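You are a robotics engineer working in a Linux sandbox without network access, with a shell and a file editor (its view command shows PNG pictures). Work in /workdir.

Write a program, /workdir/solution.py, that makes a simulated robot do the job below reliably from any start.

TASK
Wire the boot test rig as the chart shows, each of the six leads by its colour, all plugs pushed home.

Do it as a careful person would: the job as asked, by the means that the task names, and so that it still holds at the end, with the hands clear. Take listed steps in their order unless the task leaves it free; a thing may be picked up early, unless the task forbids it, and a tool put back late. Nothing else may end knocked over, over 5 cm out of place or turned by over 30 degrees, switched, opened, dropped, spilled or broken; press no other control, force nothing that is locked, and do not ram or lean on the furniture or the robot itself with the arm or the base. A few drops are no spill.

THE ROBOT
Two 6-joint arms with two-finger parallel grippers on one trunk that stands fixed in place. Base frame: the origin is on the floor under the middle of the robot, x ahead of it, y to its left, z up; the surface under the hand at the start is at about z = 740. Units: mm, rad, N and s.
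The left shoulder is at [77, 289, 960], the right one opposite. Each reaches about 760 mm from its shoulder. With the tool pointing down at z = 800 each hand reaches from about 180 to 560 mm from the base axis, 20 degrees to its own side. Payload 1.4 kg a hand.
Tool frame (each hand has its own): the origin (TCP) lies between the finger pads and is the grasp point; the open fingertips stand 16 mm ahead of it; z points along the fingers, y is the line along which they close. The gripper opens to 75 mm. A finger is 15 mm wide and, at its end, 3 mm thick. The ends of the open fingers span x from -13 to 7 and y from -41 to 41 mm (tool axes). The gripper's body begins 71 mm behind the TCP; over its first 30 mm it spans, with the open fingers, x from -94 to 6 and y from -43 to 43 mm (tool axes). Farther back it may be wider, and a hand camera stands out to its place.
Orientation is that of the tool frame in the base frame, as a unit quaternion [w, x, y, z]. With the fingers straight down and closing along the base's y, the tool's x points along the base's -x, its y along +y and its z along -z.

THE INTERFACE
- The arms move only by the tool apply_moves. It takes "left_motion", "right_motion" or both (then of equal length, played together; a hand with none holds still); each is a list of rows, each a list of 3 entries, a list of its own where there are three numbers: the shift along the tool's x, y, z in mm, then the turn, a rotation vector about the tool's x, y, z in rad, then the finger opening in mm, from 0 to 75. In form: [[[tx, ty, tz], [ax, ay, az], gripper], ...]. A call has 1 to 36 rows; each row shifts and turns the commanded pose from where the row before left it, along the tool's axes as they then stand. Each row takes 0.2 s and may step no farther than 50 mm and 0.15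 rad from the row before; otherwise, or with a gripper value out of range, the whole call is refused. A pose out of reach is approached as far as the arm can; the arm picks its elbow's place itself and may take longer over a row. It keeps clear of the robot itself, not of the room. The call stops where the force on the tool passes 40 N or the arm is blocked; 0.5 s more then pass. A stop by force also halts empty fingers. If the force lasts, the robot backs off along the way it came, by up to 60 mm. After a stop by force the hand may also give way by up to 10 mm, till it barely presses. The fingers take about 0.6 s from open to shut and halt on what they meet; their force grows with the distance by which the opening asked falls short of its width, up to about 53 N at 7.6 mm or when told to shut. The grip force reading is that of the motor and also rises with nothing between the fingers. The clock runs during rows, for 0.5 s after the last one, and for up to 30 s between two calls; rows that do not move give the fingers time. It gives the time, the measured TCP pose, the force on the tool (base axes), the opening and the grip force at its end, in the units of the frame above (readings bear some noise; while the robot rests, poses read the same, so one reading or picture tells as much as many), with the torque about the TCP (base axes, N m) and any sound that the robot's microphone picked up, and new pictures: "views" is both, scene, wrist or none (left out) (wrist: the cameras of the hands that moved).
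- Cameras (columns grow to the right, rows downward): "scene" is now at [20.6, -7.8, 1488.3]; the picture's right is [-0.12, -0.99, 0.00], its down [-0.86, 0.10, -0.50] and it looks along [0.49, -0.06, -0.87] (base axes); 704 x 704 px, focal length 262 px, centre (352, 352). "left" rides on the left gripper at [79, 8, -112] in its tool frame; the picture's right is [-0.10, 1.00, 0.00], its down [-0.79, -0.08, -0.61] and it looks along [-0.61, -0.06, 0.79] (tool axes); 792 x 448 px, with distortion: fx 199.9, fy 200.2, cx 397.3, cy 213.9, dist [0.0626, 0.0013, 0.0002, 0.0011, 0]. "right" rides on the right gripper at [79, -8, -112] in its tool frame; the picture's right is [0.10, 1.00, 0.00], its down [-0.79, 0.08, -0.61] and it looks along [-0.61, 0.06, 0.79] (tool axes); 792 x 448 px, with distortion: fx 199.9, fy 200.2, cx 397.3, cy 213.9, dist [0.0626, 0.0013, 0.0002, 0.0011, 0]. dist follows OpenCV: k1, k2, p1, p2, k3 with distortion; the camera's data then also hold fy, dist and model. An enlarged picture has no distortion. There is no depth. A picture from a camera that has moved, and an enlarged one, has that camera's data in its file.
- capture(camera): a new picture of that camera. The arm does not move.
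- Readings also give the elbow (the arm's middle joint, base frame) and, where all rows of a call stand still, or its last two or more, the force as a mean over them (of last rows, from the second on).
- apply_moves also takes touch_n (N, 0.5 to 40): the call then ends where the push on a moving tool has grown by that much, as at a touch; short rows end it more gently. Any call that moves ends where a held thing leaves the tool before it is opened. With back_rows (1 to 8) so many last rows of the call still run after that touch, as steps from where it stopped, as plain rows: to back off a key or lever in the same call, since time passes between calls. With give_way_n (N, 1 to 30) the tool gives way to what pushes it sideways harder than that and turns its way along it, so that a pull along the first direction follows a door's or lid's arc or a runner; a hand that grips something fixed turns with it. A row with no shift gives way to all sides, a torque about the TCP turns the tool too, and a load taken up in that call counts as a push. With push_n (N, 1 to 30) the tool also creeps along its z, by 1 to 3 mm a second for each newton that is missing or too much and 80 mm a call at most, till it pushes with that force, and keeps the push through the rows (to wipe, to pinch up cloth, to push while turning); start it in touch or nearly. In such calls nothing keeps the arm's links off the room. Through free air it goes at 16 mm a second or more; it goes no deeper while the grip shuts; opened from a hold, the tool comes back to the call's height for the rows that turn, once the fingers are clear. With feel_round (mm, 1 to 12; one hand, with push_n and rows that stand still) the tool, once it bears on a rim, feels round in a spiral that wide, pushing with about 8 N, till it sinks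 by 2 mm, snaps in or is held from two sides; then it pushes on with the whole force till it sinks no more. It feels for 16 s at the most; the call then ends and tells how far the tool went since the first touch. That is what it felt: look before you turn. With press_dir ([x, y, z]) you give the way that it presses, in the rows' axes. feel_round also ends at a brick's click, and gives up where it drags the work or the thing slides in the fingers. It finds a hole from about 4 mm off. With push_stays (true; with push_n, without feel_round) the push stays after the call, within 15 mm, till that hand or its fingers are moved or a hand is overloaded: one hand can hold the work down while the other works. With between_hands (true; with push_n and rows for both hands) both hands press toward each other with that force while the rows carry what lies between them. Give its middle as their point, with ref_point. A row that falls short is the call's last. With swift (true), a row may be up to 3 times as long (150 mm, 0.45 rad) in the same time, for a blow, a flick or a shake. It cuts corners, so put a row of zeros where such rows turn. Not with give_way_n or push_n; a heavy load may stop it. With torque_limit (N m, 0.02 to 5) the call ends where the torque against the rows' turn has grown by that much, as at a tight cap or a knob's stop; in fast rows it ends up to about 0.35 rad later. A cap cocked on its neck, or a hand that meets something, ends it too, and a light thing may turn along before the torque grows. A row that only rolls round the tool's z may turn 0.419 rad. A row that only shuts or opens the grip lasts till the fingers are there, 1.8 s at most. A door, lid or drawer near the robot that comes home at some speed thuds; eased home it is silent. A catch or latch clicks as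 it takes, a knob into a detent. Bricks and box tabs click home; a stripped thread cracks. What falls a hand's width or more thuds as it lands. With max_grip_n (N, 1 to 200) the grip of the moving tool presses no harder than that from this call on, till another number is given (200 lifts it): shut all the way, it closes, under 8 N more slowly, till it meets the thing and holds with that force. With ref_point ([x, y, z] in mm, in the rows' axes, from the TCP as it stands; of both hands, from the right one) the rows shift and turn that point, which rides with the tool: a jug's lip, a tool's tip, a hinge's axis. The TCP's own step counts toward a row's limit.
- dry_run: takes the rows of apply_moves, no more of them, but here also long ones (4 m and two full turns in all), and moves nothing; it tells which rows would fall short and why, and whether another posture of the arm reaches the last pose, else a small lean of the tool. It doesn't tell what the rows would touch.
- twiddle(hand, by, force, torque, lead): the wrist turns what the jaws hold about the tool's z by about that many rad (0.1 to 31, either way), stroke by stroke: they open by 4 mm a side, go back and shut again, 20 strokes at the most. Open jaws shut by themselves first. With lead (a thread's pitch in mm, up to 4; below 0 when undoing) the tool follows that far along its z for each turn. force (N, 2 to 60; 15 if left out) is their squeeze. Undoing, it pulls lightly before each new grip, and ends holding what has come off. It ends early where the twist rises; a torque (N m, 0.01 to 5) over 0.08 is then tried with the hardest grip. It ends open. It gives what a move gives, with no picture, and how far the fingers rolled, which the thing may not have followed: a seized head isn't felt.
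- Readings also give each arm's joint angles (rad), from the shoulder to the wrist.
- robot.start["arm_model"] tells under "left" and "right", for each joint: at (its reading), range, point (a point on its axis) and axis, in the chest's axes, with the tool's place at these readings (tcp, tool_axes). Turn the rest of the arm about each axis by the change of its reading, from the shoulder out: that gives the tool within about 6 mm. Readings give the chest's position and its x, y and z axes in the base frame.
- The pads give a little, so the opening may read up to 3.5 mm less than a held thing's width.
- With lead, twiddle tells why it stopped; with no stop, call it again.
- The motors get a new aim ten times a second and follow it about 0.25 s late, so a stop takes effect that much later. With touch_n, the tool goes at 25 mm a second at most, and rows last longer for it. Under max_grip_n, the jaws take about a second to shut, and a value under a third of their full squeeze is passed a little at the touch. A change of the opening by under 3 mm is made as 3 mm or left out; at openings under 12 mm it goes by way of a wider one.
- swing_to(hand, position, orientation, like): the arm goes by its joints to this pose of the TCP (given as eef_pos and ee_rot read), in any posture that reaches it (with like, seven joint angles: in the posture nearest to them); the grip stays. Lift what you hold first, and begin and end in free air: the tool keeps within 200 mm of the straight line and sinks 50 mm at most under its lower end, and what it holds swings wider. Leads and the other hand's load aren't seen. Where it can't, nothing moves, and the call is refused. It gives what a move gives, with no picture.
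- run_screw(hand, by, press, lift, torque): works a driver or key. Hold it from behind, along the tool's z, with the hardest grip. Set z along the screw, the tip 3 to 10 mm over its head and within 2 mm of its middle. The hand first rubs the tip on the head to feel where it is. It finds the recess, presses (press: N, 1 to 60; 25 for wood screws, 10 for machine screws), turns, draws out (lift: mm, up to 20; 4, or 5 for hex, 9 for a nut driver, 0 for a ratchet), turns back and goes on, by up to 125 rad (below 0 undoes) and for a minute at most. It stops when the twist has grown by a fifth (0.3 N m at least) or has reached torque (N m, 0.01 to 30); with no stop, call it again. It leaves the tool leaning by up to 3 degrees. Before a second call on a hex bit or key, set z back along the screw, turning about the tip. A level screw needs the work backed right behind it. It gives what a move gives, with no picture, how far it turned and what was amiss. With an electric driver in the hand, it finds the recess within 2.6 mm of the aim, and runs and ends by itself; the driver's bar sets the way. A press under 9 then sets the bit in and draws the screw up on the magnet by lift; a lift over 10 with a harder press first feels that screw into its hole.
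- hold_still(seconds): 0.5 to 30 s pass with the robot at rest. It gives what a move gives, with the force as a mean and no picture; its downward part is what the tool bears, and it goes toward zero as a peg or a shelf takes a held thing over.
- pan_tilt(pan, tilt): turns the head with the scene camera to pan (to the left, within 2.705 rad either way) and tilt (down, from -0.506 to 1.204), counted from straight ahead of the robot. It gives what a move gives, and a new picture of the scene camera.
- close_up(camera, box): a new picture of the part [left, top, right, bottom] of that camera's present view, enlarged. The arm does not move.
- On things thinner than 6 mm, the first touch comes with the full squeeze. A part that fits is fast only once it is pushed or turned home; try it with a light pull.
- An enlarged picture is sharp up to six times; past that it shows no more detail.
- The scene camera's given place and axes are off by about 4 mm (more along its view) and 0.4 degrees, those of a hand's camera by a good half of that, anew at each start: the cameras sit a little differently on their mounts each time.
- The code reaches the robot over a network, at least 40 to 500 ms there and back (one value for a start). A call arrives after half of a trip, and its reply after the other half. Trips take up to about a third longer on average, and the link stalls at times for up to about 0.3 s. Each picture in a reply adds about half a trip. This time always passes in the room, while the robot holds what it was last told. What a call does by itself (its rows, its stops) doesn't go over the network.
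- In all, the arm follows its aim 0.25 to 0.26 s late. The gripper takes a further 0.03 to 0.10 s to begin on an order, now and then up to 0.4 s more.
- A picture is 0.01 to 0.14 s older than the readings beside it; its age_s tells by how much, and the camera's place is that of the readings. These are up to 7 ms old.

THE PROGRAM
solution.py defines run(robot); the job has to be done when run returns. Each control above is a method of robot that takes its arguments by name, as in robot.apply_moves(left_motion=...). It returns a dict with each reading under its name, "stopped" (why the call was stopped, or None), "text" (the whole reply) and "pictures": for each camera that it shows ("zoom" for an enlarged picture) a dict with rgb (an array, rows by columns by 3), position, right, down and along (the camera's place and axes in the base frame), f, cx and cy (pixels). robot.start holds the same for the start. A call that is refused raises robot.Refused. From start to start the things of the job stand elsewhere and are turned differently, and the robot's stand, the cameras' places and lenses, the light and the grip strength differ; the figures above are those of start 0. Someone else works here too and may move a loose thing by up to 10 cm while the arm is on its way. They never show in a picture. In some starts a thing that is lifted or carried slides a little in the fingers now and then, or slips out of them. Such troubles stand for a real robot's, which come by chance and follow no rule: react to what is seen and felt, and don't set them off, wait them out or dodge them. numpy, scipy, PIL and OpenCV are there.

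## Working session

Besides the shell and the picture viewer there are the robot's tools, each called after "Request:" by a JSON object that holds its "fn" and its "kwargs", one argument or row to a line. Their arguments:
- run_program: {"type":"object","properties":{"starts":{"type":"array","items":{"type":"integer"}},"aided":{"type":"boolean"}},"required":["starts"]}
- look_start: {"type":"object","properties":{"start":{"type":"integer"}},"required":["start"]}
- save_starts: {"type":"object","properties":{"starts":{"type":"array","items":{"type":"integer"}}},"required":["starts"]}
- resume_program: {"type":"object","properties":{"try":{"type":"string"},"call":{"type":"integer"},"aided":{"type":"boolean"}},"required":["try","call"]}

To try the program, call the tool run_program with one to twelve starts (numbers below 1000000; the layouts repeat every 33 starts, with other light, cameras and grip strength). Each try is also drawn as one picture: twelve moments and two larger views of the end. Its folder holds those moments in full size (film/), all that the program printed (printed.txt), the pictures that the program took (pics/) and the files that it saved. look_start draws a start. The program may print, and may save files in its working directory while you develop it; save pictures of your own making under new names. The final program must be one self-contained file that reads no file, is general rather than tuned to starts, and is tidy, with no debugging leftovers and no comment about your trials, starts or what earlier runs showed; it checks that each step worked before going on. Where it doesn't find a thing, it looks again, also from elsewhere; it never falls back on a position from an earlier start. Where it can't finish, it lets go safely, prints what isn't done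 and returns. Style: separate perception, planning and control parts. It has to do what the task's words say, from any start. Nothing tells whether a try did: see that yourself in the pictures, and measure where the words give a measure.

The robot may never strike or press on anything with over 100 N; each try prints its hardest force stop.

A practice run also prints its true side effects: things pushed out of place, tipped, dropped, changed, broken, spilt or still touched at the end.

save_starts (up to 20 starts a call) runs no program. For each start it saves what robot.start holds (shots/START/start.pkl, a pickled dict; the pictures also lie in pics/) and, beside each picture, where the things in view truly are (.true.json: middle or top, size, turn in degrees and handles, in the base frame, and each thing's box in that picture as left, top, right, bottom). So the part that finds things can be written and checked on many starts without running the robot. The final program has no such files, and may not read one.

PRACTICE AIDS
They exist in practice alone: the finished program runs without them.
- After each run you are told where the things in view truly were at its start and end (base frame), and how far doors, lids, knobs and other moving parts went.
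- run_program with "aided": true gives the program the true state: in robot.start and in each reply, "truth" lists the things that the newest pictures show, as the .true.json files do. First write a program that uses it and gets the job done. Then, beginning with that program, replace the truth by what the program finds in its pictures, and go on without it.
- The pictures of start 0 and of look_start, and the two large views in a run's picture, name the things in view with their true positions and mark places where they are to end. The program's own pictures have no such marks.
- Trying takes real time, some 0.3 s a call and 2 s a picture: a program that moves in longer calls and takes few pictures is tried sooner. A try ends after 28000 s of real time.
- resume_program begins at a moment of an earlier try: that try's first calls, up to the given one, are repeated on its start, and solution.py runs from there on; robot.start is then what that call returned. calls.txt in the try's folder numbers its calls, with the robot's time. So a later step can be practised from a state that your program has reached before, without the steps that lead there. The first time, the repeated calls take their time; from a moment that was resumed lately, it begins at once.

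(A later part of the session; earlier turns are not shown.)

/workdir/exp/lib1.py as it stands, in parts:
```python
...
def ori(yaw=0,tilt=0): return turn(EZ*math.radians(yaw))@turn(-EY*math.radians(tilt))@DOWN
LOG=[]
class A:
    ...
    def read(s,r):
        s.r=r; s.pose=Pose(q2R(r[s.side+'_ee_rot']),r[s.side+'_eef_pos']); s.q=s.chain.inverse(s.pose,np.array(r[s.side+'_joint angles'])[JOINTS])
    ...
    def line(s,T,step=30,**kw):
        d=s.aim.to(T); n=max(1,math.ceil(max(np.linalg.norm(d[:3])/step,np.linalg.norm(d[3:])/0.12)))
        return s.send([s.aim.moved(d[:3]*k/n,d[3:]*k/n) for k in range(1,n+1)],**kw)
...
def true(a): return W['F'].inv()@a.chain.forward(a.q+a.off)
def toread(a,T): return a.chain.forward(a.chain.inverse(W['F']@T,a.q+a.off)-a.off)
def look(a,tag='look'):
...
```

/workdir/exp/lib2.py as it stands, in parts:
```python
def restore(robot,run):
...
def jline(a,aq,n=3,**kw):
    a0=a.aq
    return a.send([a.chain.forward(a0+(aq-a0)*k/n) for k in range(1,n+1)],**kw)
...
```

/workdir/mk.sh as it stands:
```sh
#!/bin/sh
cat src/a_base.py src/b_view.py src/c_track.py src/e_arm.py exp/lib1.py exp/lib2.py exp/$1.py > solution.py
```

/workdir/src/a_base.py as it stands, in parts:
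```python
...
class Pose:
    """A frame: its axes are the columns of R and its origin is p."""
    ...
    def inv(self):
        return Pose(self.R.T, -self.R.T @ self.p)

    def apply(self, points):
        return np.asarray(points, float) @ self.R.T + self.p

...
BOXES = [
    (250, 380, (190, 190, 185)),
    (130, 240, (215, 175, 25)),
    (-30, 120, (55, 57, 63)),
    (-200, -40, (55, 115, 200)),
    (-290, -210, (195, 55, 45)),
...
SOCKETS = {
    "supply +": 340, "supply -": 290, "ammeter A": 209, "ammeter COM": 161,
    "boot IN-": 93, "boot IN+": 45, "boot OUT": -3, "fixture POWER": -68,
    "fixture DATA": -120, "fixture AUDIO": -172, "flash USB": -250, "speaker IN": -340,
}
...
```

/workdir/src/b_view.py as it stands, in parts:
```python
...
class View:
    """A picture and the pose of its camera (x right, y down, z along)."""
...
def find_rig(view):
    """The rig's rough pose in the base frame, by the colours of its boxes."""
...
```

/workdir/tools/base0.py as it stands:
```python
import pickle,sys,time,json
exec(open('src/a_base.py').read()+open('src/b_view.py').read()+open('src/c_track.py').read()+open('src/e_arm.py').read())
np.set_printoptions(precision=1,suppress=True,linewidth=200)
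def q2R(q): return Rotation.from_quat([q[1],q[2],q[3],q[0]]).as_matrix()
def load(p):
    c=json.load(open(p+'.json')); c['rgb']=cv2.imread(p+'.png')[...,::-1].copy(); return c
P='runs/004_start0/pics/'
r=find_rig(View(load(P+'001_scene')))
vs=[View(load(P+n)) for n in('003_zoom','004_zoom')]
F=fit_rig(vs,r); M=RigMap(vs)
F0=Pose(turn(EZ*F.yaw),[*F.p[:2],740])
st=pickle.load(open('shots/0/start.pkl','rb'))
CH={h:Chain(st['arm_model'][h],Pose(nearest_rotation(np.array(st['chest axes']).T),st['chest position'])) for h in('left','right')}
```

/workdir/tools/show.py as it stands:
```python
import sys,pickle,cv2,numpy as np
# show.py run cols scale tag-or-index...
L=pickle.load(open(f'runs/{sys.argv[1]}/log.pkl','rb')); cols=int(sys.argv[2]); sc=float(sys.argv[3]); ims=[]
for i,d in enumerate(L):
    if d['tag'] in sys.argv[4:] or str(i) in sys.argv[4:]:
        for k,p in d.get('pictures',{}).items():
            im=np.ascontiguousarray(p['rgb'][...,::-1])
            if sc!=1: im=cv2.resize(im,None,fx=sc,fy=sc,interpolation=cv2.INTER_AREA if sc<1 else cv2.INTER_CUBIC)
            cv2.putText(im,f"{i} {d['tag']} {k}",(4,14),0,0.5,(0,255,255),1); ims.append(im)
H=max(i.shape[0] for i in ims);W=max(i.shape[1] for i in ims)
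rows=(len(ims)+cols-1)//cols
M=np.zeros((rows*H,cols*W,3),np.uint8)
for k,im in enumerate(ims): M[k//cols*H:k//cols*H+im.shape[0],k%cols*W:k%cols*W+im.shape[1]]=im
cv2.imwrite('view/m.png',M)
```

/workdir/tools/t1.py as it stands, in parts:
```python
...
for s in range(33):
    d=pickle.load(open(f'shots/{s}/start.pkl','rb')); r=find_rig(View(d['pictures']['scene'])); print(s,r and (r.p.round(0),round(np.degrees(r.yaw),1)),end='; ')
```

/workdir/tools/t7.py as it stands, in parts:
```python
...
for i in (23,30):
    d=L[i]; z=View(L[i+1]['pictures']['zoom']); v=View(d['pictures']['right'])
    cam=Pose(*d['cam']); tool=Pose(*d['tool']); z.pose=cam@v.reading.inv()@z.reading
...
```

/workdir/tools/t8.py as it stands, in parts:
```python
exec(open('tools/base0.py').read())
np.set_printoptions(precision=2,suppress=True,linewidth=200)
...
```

Request:
{"fn": "resume_program", "kwargs": {
  "try": "009_start0",
  "call": 33,
  "aided": true
}}

```text
start 0: the program ran to its end; ended at 126 s after 36 calls; force stops 0; side effects: br yellow lead b is still touched; picture: runs/012_start0/film.png
truly, at the start (base frame, mm): red lead middle [319.0, 253.0, 744.0]; red plug middle [395.0, 315.0, 746.0], turned -68.0 degrees; red plug middle [417.0, 259.0, 746.0], turned -70.0 degrees; black lead middle [295.0, 204.0, 743.0]; black plug middle [394.0, 197.0, 746.0], turned -110.0 degrees; black plug middle [372.0, 142.0, 746.0], turned -112.0 degrees; yellow lead middle [337.0, 38.0, 742.0]; yellow plug middle [433.0, 58.0, 746.0], turned -96.0 degrees; yellow plug middle [427.0, -2.0, 746.0], turned -96.0 degrees; white lead middle [336.0, -83.0, 742.0]; white plug middle [424.0, -46.0, 746.0], turned -86.0 degrees; white plug middle [428.0, -106.0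, 746.0], turned -86.0 degrees; blue lead middle [270.0, -268.0, 742.0]; blue plug middle [354.0, -223.0, 744.0], turned -80.0 degrees; blue plug middle [365.0, -282.0, 744.0], turned -80.0 degrees; green lead middle [290.0, -416.0, 742.0]
truly, at the end (base frame, mm): red lead middle [319.0, 253.0, 744.0]; red plug middle [395.0, 315.0, 746.0], turned -68.0 degrees; red plug middle [417.0, 259.0, 746.0], turned -70.0 degrees; black lead middle [295.0, 204.0, 743.0]; black plug middle [394.0, 197.0, 746.0], turned -110.0 degrees; black plug middle [372.0, 142.0, 746.0], turned -112.0 degrees; yellow lead middle [371.0, 18.0, 753.0]; yellow plug middle [438.0, 63.0, 747.0], turned -87.0 degrees; yellow plug middle [482.0, 10.0, 774.0], turned -90.0 degrees; white lead middle [336.0, -83.0, 742.0]; white plug middle [424.0, -46.0, 746.0], turned -86.0 degrees; white plug middle [428.0, -106.0, 746.0], turned -86.0 degrees; blue lead middle [270.0, -268.0, 742.0]; blue plug middle [354.0, -223.0, 744.0], turned -80.0 degrees; blue plug middle [365.0, -282.0, 744.0], turned -80.0 degrees; green lead middle [290.0, -416.0, 742.0]
9  41.72] [-0.09  0.21  0.15] F [-2.2, -2.3, 0.4] lag [ -8.78  11.84  -4.88 -22.27   4.39 -10.11] w 13.0 52.8 None []
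     pin [ 0.99 -0.59 -0.5 ] [-3.25, -1.84, 0.5]
2 true [-32.17  45.38  41.88] [-0.23 -0.01  0.24] F [-3.6, -0.7, 0.7] lag [-14.67  13.48 -15.01 -35.73  10.77  -8.84] w 13.0 52.7 None []
     pin [ 1.95 -0.77 -0.21] [-4.11, -1.42, 1.14]
4 true [-27.54  44.9   42.88] [ 0.18 -0.63  0.01] F [-6.7, -1.4, -0.2] lag [-17.38  11.94 -25.08 -57.48  30.8   -7.47] w 13.0 53.1 None []
     pin [ 6.69 -1.32  1.16] [-6.07, -1.59, 0.57]
look F [-29.02  46.22  42.41] [ 0.34 -0.22  0.22] [-16.21  36.09 -39.04  63.46 -37.39 -37.74]
   pin [5.14 0.16 0.44] [([434.0, 60.0, 747.0], -92.0, 90), ([472.0, 10.0, 774.0], -90.0, 90)]
6 true [-24.33  45.61  42.35] [ 0.52 -0.59  0.04] F [-8.5, -3.2, -0.5] lag [-24.57   8.23 -34.23 -88.93  56.76  -8.73] w 13.0 53.0 None []
     pin [ 9.89 -0.53  0.6 ] [-8.03, -2.52, -0.93]
8 true [-21.79  44.56  42.44] [ 0.17 -0.58  0.07] F [-10.7, -2.8, 0.7] lag [ -35.14   10.24  -50.68 -126.18   71.82   -9.32] w 13.0 53.3 None []
     pin [12.43 -1.62  0.69] [-11.3, -2.51, 0.39]
10 true [-17.36  44.37  42.56] [ 0.02 -0.68 -0.21] F [-13.1, -4.3, -0.1] lag [ -41.38    0.94  -46.35 -170.01   87.64  -11.5 ] w 13.0 53.3 None ['heard: snap']
     pin [16.87 -2.    0.87] [-13.13, -3.97, 0.05]
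look F [-19.29  46.55  41.97] [ 0.15 -0.23  0.06] [-12.88  39.46 -45.16  71.23 -44.25 -36.08]
   pin [14.87  0.36  0.01] [([438.0, 62.0, 747.0], -88.0, 90), ([481.0, 10.0, 774.0], -90.0, 90)]
12 true [-17.36  45.39  42.71] [ 0.19 -0.48 -0.04] F [-13.9, -0.6, 0.8] lag [ -52.54    1.99  -60.31 -206.53  112.75  -13.92] w 13.0 52.6 None []
     pin [16.84 -0.86  0.9 ] [-14.23, -1.76, 0.39]
15 true [-16.22  44.64  42.94] [-0.14 -0.36 -0.13] F [-17.5, -2.6, 1.2] lag [ -65.02   -3.05  -68.87 -269.9   138.86  -15.44] w 13.0 53.0 None []
     pin [17.96 -1.71  1.07] [-19.83, -3.23, 1.08]
18 true [-15.22  43.75  43.42] [-0.22 -0.47 -0.27] F [-23.3, -5.6, 0.1] lag [ -76.14   -5.08  -83.55 -324.89  166.25  -16.72] w 13.0 52.8 None []
     pin [18.97 -2.69  1.62] [-23.08, -4.57, 1.03]
21 true [-14.21  43.16  43.9 ] [-0.32 -0.58 -0.29] F [-25.8, -4.6, 1.4] lag [ -87.46   -7.99  -96.62 -379.96  193.37  -16.19] w 13.0 53.2 None []
     pin [20.   -3.32  2.16] [-26.33, -4.29, 1.1]
look F [-18.47  46.4   42.59] [-0.16  0.07  0.17] [ -5.85  41.44 -46.45  78.36 -53.2  -32.98]
   pin [15.64  0.22  0.46] [([438.0, 63.0, 747.0], -87.0, 90), ([482.0, 10.0, 774.0], -90.0, 90)]
```

```bash
cd /workdir; cat runs/012_start0/printed.txt | cut -c1-260; python tools/show.py 012_start0 2 1 x1 F
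```

```text
[[-2.58 -1.54  0.03 -1.54  0.03 -2.06]
 [ 3.02  2.06  3.05  1.54  3.11  2.06]]
look x-8 [-41.84  47.3   43.17] [ 0.18 -0.48 -0.23] [-18.3   33.6  -34.56  58.15 -31.6  -38.63]
pin [-7.64 45.95 33.36]
look x-3 [-38.39  45.62  39.91] [-0.2   0.34  0.17] [-18.71  37.14 -34.39  56.7  -34.12 -38.89]
pin [-4.33 -0.56 -2.39] [ -3.45 -29.76  14.08 -18.12   8.73 -11.45]
look x-3 [-36.48  47.69  42.92] [ 0.23 -0.12  0.14] [-18.14  36.67 -34.61  58.5  -34.35 -39.59]
pin [-2.34  1.56  0.89] [ -3.06 -33.96  16.91 -15.35   6.03   5.36]
look x-3 [-38.08  43.95  41.51] [-0.36  0.09 -0.21] [-19.71  32.52 -31.75  54.67 -31.68 -41.31]
pin [-3.98 -2.49 -0.63] [-1.14 14.39 -8.35  6.03  9.71  6.26]
look x-3 [-36.9   46.16  42.58] [ 0.02  0.09 -0.14] [-19.25  34.28 -34.96  59.31 -32.02 -39.73]
pin [-2.8  -0.17  0.44] [  0.29  18.65  -9.93 -18.7   -5.36   3.55]
pin [-0.71  0.62 -1.03] [ -7.41  16.44  -6.2    0.1   -9.5  -14.54]
look x1 [-34.66  47.66  41.62] [-0.08  0.2   0.04] [-17.74  34.23 -35.68  58.1  -30.34 -38.51]
pin [-0.58  1.42 -0.59]
1 true [-33.09  45.59  41.72] [-0.09  0.21  0.15] F [-2.2, -2.3, 0.4] lag [ -8.78  11.84  -4.88 -22.27   4.39 -10.11] w 13.0 52.8 None []
     pin [ 0.99 -0.59 -0.5 ] [-3.25, -1.84, 0.5]
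2 true [-32.17  45.38  41.88] [-0.23 -0.01  0.24] F [-3.6, -0.7, 0.7] lag [-14.67  13.48 -15.01 -35.73  10.77  -8.84] w 13.0 52.7 None []
     pin [ 1.95 -0.77 -0.21] [-4.11, -1.42, 1.14]
4 true [-27.54  44.9   42.88] [ 0.18 -0.63  0.01] F [-6.7, -1.4, -0.2] lag [-17.38  11.94 -25.08 -57.48  30.8   -7.47] w 13.0 53.1 None []
     pin [ 6.69 -1.32  1.16] [-6.07, -1.59, 0.57]
look F [-29.02  46.22  42.41] [ 0.34 -0.22  0.22] [-16.21  36.09 -39.04  63.46 -37.39 -37.74]
   pin [5.14 0.16 0.44] [([434.0, 60.0, 747.0], -92.0, 90), ([472.0, 10.0, 774.0], -90.0, 90)]
6 true [-24.33  45.61  42.35] [ 0.52 -0.59  0.04] F [-8.5, -3.2, -0.5] lag [-24.57   8.23 -34.23 -88.93  56.76  -8.73] w 13.0 53.0 None []
     pin [ 9.89 -0.53  0.6 ] [-8.03, -2.52, -0.93]
8 true [-21.79  44.56  42.44] [ 0.17 -0.58  0.07] F [-10.7, -2.8, 0.7] lag [ -35.14   10.24  -50.68 -126.18   71.82   -9.32] w 13.0 53.3 None []
     pin [12.43 -1.62  0.69] [-11.3, -2.51, 0.39]
10 true [-17.36  44.37  42.56] [ 0.02 -0.68 -0.21] F [-13.1, -4.3, -0.1] lag [ -41.38    0.94  -46.35 -170.01   87.64  -11.5 ] w 13.0 53.3 None ['heard: snap']
     pin [16.87 -2.    0.87] [-13.13, -3.97, 0.05]
look F [-19.29  46.55  41.97] [ 0.15 -0.23  0.06] [-12.88  39.46 -45.16  71.23 -44.25 -36.08]
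   pin [14.87  0.36  0.01] [([438.0, 62.0, 747.0], -88.0, 90), ([481.0, 10.0, 774.0], -90.0, 90)]
12 true [-17.36  45.39  42.71] [ 0.19 -0.48 -0.04] F [-13.9, -0.6, 0.8] lag [ -52.54    1.99  -60.31 -206.53  112.75  -13.92] w 13.0 52.6 None []
     pin [16.84 -0.86  0.9 ] [-14.23, -1.76, 0.39]
15 true [-16.22  44.64  42.94] [-0.14 -0.36 -0.13] F [-17.5, -2.6, 1.2] lag [ -65.02   -3.05  -68.87 -269.9   138.86  -15.44] w 13.0 53.0 None []
     pin [17.96 -1.71  1.07] [-19.83, -3.23, 1.08]
18 true [-15.22  43.75  43.42] [-0.22 -0.47 -0.27] F [-23.3, -5.6, 0.1] lag [ -76.14   -5.08  -83.55 -324.89  166.25  -16.72] w 13.0 52.8 None []
     pin [18.97 -2.69  1.62] [-23.08, -4.57, 1.03]
21 true [-14.21  43.16  43.9 ] [-0.32 -0.58 -0.29] F [-25.8, -4.6, 1.4] lag [ -87.46   -7.99  -96.62 -379.96  193.37  -16.19] w 13.0 53.2 None []
     pin [20.   -3.32  2.16] [-26.33, -4.29, 1.1]
look F [-18.47  46.4   42.59] [-0.16  0.07  0.17] [ -5.85  41.44 -46.45  78.36 -53.2  -32.98]
   pin [15.64  0.22  0.46] [([438.0, 63.0, 747.0], -87.0, 90), ([482.0, 10.0, 774.0], -90.0, 90)]
```

View /workdir/view/m.png

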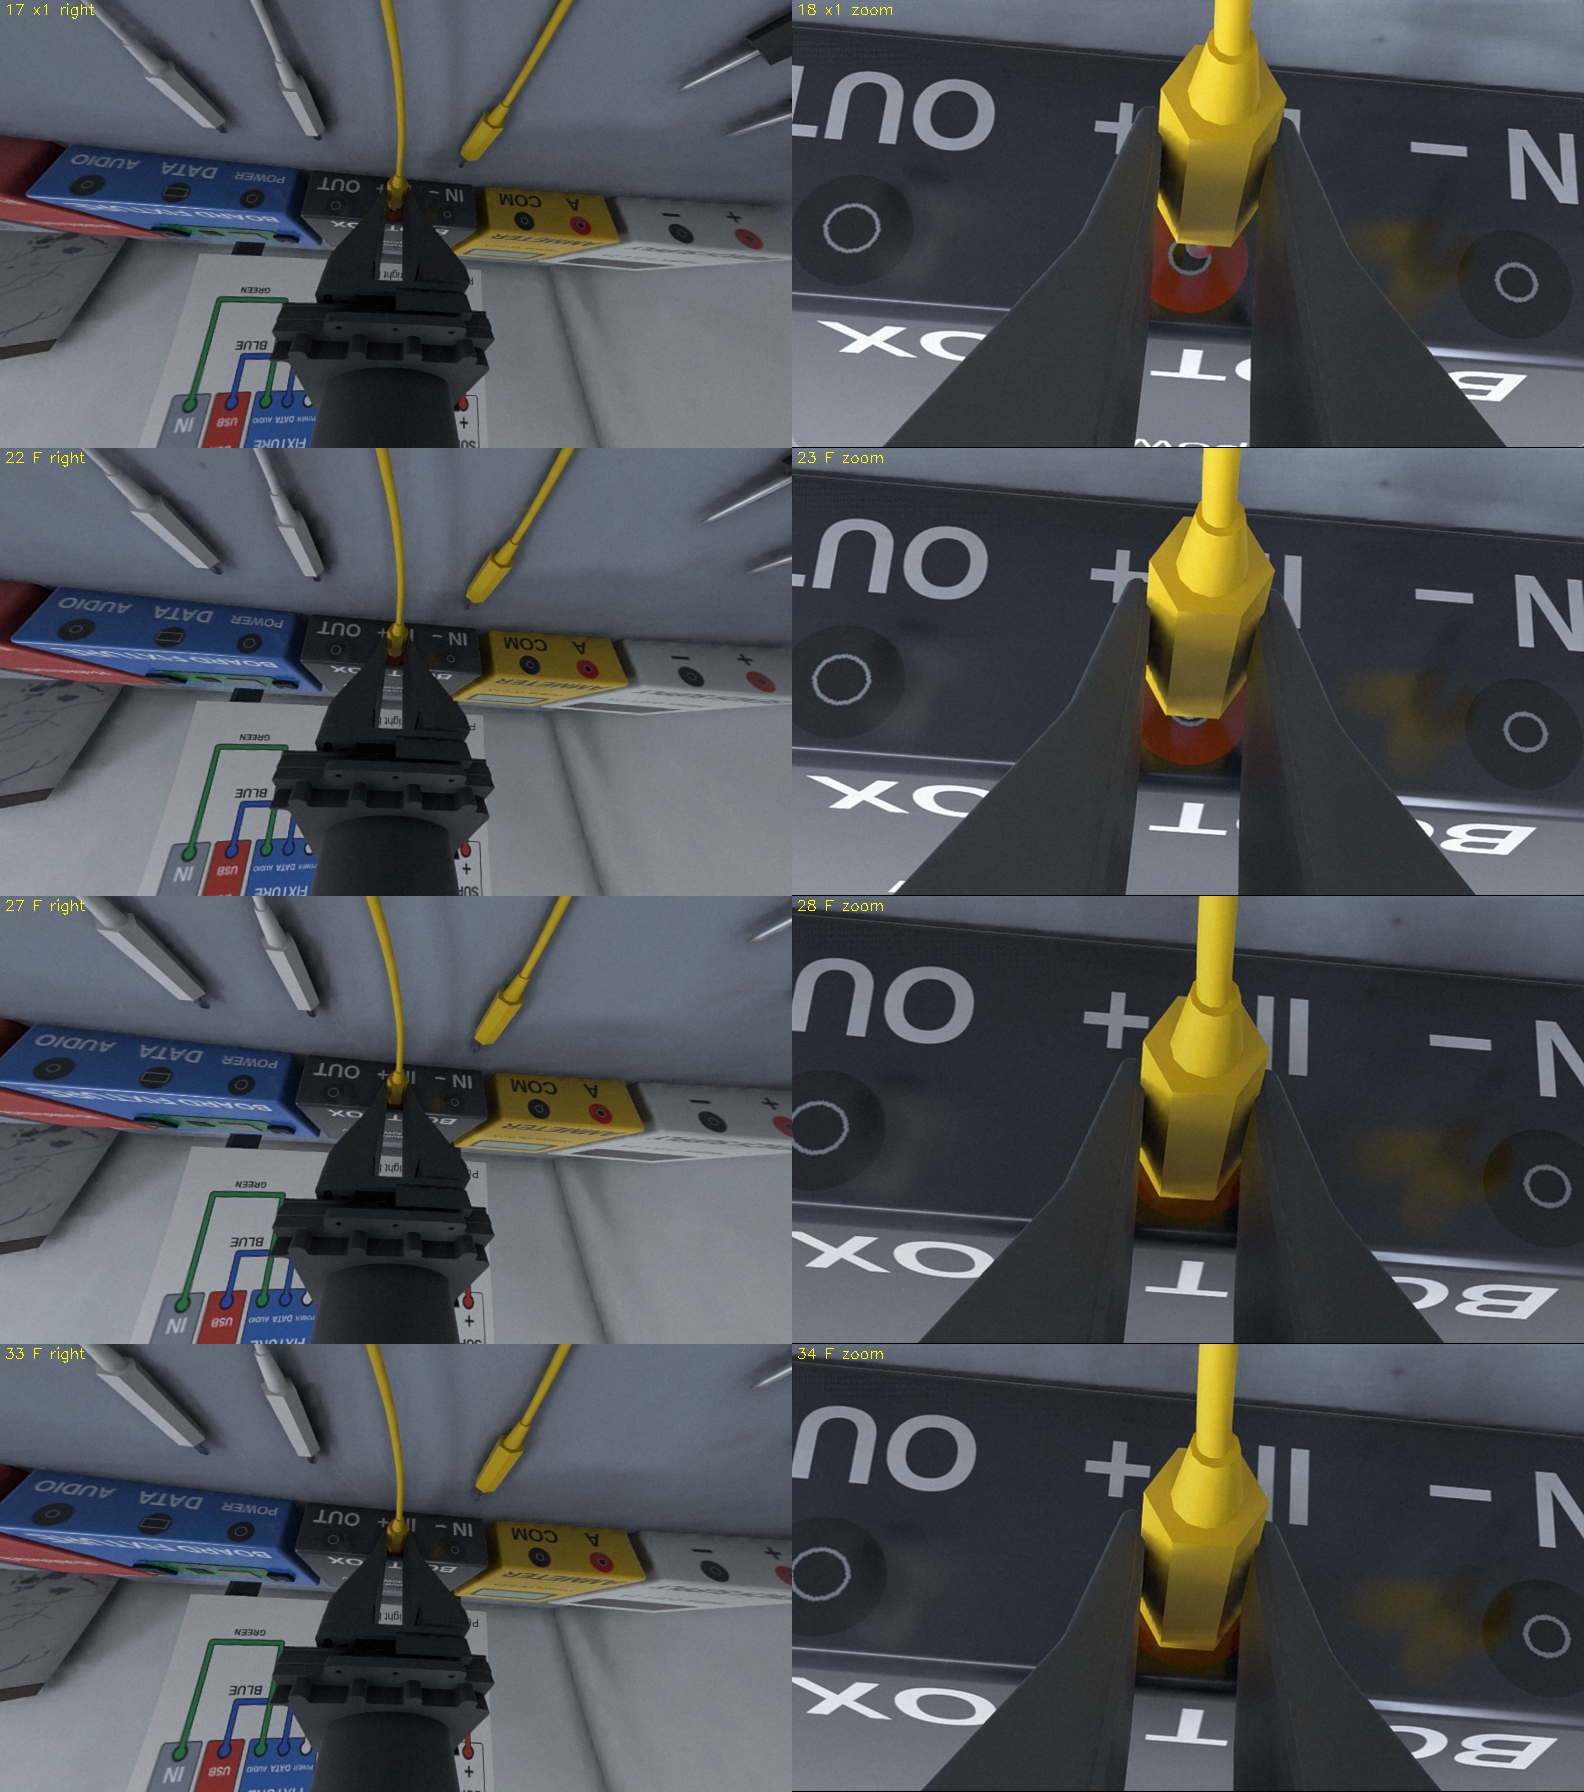

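```bash
cd /workdir; cat > tools/t9.py <<'E'
exec(open('tools/base0.py').read())
import glob
ims=[]
for s in range(33):
    st=pickle.load(open(f'shots/{s}/start.pkl','rb')); v=View(st['pictures']['scene']); r=find_rig(v)
    T=json.load(open(f'shots/{s}/pics/000_scene.true.json'))['things']
    seen={}
    for c in('scene','left','right'):
        for t in json.load(open(f'shots/{s}/pics/000_{c}.true.json'))['things']:
            if 'plug' in t['name']: seen[tuple(t['centre'])]=t
    im=np.full((200,620,3),150,np.uint8)
    def px(P): return (int(310-P[1]/2),int(40-P[0]/2))
    if r is None: print(s,'norig'); continue
    for a,b,c in BOXES: cv2.rectangle(im,px((60,a)),px((0,b)),c[::-1],-1)
    C=dict(red=(0,0,255),black=(0,0,0),yellow=(0,255,255),white=(255,255,255),blue=(255,0,0),green=(0,160,0))
    for (n,y),c in zip(SOCKETS.items(),'red black red yellow black yellow white white blue green blue green'.split()): cv2.circle(im,px((4,y)),4,C[c],-1)
    for t in T:
        if 'lead' in t['name']: cv2.polylines(im,[np.array([px(r.inv().apply(c)) for c in t['corners']])],True,C[t['name'].split()[0]],1)
    for t in seen.values():
        P=r.inv().apply(t['centre']); h=math.radians(t['yaw']+90); d=np.array([math.cos(h),math.sin(h),0])*27
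        cv2.line(im,px(P-d),px(P+d),C[t['name'].split()[0]],5)
    x0=r.inv().apply([0,0,0]); cv2.line(im,px((-300,x0[1])),px((-330,x0[1])),(0,0,0),2)
    cv2.putText(im,f'{s}: {r.p[0]:.0f} {r.p[1]:.0f}',(4,12),0,0.45,(0,0,0),1); im[-1]=0; im[:,-1]=0; ims.append(im)
while len(ims)%3: ims.append(ims[0]*0)
cv2.imwrite('view/m.png',np.vstack([np.hstack(ims[i:i+3]) for i in range(0,len(ims),3)]))
E
python tools/t9.py
```

```text
0 norig
1 norig
4 norig
8 norig
9 norig
12 norig
16 norig
17 norig
24 norig
26 norig
31 norig
```

View /workdir/view/m.png

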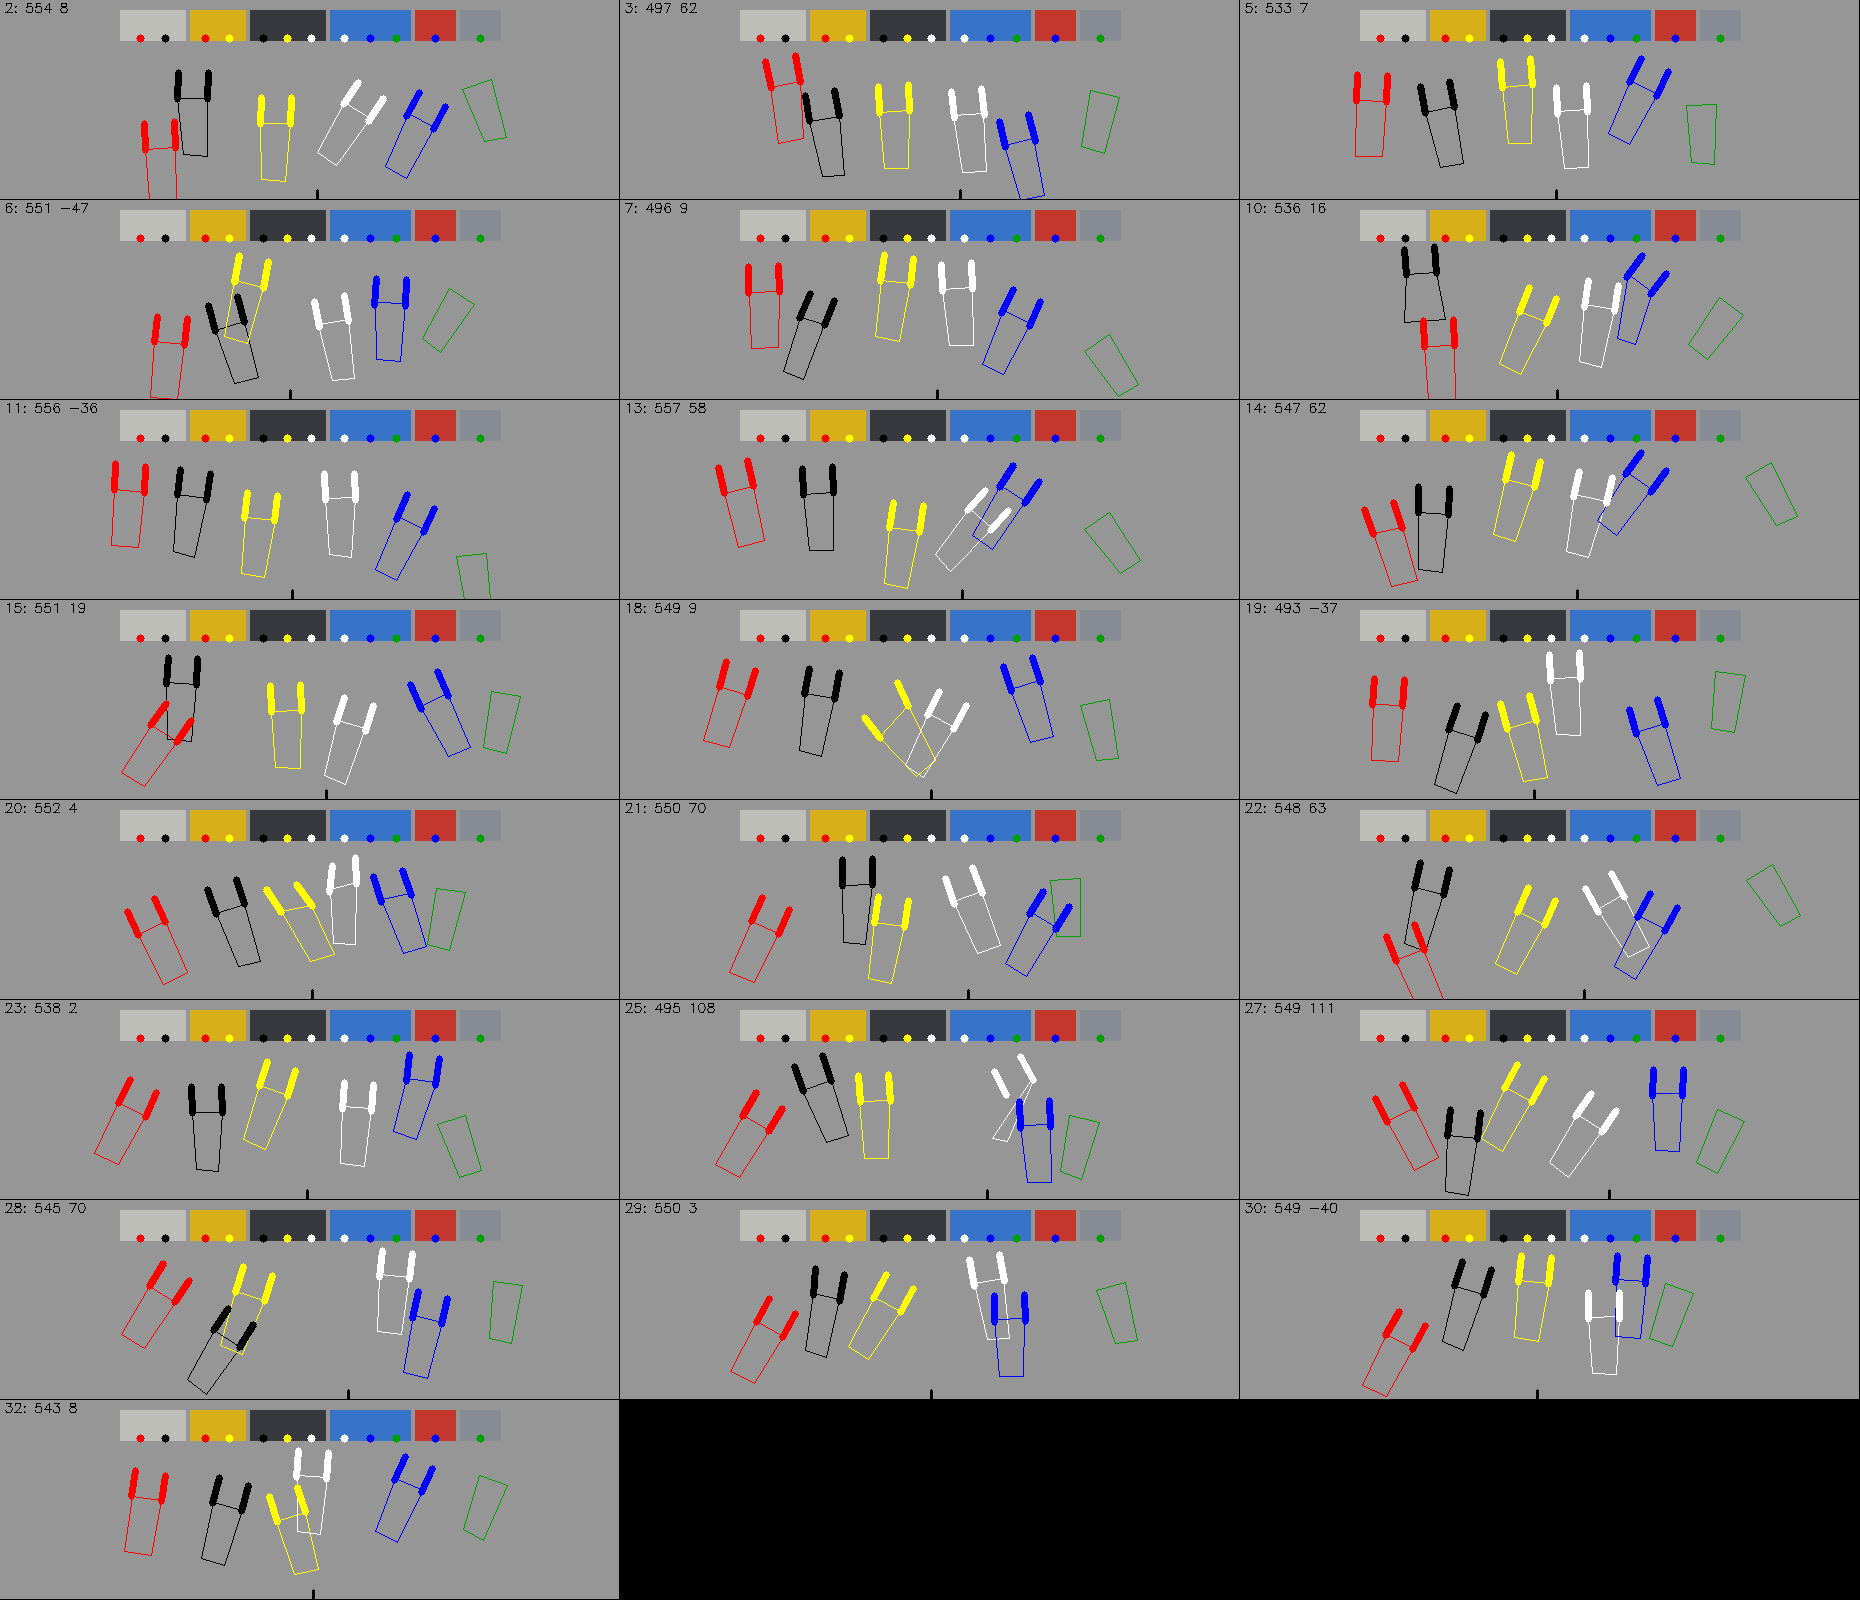

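```bash
cd /workdir; cat > exp/e9.py <<'E'
def run(robot):
    a,b=restore(robot,'009_start0')
    a.line(toread(a,Pose(ori(0,30),[-75,45,60])),still=3)
    D=np.array([0.007,0.024,0.016,0.014,0.011,0.013])
    for j in range(6):
        c=a.aq.copy()
        for k in (3,2.2,1.5,0.5,-0.5,-3,-2.2,-1.5,-0.5,0.5,1.2):
            aq=c.copy(); aq[j]+=k*D[j]*(0.6 if j==1 else 1)
            r=jline(a,aq,n=3,still=3); look(a,f'j{j}')
        jline(a,c,n=3,still=3)
    for d in LOG: d.pop('pictures',None)
    pickle.dump(LOG,open('log.pkl','wb'))
E
./mk.sh e9
```

```text
(no output)
```

Request:
{"fn": "resume_program", "kwargs": {
  "try": "009_start0",
  "call": 33
}}

```text
start 0: the program ran to its end; ended at 399 s after 140 calls; force stops 0; side effects: br yellow lead b is still touched; picture: runs/013_start0/film.png
truly, at the start (base frame, mm): red lead middle [319.0, 253.0, 744.0]; red plug middle [395.0, 315.0, 746.0], turned -68.0 degrees; red plug middle [417.0, 259.0, 746.0], turned -70.0 degrees; black lead middle [295.0, 204.0, 743.0]; black plug middle [394.0, 197.0, 746.0], turned -110.0 degrees; black plug middle [372.0, 142.0, 746.0], turned -112.0 degrees; yellow lead middle [337.0, 38.0, 742.0]; yellow plug middle [433.0, 58.0, 746.0], turned -96.0 degrees; yellow plug middle [427.0, -2.0, 746.0], turned -96.0 degrees; white lead middle [336.0, -83.0, 742.0]; white plug middle [424.0, -46.0, 746.0], turned -86.0 degrees; white plug middle [428.0, -106.0, 746.0], turned -86.0 degrees; blue lead middle [270.0, -268.0, 742.0]; blue plug middle [354.0, -223.0, 744.0], turned -80.0 degrees; blue plug middle [365.0, -282.0, 744.0], turned -80.0 degrees; green lead middle [290.0, -416.0, 742.0]
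truly, at the end (base frame, mm): red lead middle [319.0, 253.0, 744.0]; red plug middle [395.0, 315.0, 746.0], turned -68.0 degrees; red plug middle [417.0, 259.0, 746.0], turned -70.0 degrees; black lead middle [295.0, 204.0, 743.0]; black plug middle [394.0, 197.0, 746.0], turned -110.0 degrees; black plug middle [372.0, 142.0, 746.0], turned -112.0 degrees; yellow lead middle [336.0, 34.0, 758.0]; yellow plug middle [433.0, 60.0, 747.0], turned -94.0 degrees; yellow plug middle [424.0, 4.0, 790.0], turned -90.0 degrees; white lead middle [336.0, -83.0, 742.0]; white plug middle [424.0, -46.0, 746.0], turned -86.0 degrees; white plug middle [428.0, -106.0, 746.0], turned -86.0 degrees; blue lead middle [270.0, -268.0, 742.0]; blue plug middle [354.0, -223.0, 744.0], turned -80.0 degrees; blue plug middle [365.0, -282.0, 744.0], turned -80.0 degrees; green lead middle [290.0, -416.0, 742.0]
23.14  31.96 -26.07  50.49 -33.28 -43.04]
look j3 [-72.06  46.27  60.11] [ 0.72 -0.77  0.01] [-23.79  32.2  -25.98  50.33 -33.16 -43.21]
look j3 [-73.13  45.24  59.62] [ 0.5  -0.48  0.04] [-24.63  31.74 -24.86  49.59 -33.91 -43.38]
look j3 [-74.56  43.64  59.07] [ 0.21 -0.19 -0.07] [-22.18  32.17 -24.84  48.23 -32.59 -43.11]
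look j3 [-77.73  41.08  57.82] [-0.52  0.41 -0.03] [-21.58  32.03 -24.11  47.65 -31.65 -42.77]
look j4 [-74.7   37.63  58.79] [-1.55 -0.49 -0.59] [-23.56  32.07 -24.52  47.74 -33.21 -43.13]
look j4 [-74.66  37.59  58.84] [-1.57 -0.48 -0.59] [-23.31  32.23 -25.1   48.54 -32.99 -42.94]
look j4 [-74.67  37.59  58.91] [-1.51 -0.46 -0.48] [-23.6   32.43 -25.11  49.12 -32.93 -42.62]
look j4 [-74.64  37.61  58.86] [-1.54 -0.51 -0.51] [-23.85  32.2  -25.14  49.06 -31.93 -42.68]
look j4 [-76.05  38.9   58.06] [-0.99 -0.13 -0.4 ] [-23.52  31.17 -21.68  45.64 -30.07 -42.67]
look j4 [-79.38  42.74  57.64] [0.05 1.05 0.26] [-22.47  31.94 -24.81  50.29 -31.5  -42.09]
look j4 [-79.42  42.74  57.6 ] [0.05 1.02 0.26] [-22.29  31.68 -24.04  49.42 -31.17 -42.04]
look j4 [-79.44  42.68  57.59] [0.   1.04 0.28] [-21.8   31.28 -23.64  48.78 -32.15 -42.  ]
look j4 [-79.04  42.66  57.66] [0.03 1.09 0.34] [-21.44  32.11 -25.21  49.8  -33.18 -42.34]
look j4 [-77.52  41.04  58.04] [-0.51  0.47 -0.03] [-22.93  31.6  -24.23  48.8  -32.56 -41.83]
look j4 [-76.8   39.93  58.04] [-0.69  0.27 -0.12] [-22.41  31.68 -23.52  46.64 -32.34 -42.75]
look j5 [-76.77  41.6   58.32] [ 0.23  0.26 -1.8 ] [-23.1   31.81 -23.63  47.34 -31.91 -43.25]
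look j5 [-76.77  41.6   58.24] [ 0.26  0.26 -1.82] [-22.39  32.04 -23.67  47.19 -31.77 -42.07]
look j5 [-76.76  41.62  58.26] [ 0.24  0.17 -1.74] [-22.48  32.18 -24.23  48.04 -31.95 -41.31]
look j5 [-77.15  41.02  58.17] [ 0.01  0.31 -1.21] [-21.97  31.55 -24.    48.84 -32.06 -40.72]
look j5 [-77.06  40.98  57.89] [-0.37  0.36 -0.53] [-20.84  32.74 -25.48  49.75 -32.6  -40.51]
look j5 [-76.91  39.19  58.28] [-1.34  0.16  0.9 ] [-22.55  31.22 -22.83  47.25 -31.15 -40.77]
look j5 [-76.94  39.12  58.22] [-1.36  0.13  0.92] [-23.05  30.84 -21.68  45.79 -30.93 -41.98]
look j5 [-76.96  39.19  58.23] [-1.25  0.16  0.97] [-21.78  31.41 -22.47  46.57 -31.27 -43.03]
look j5 [-77.06  39.72  58.19] [-1.02  0.2   0.51] [-22.47  31.82 -23.77  47.85 -31.94 -42.64]
look j5 [-76.88  40.37  58.49] [-0.67  0.3  -0.11] [-22.4   31.82 -24.34  48.84 -31.6  -42.76]
look j5 [-76.94  40.76  58.02] [-0.44  0.31 -0.57] [-23.21  31.77 -23.61  48.08 -31.97 -42.74]
```

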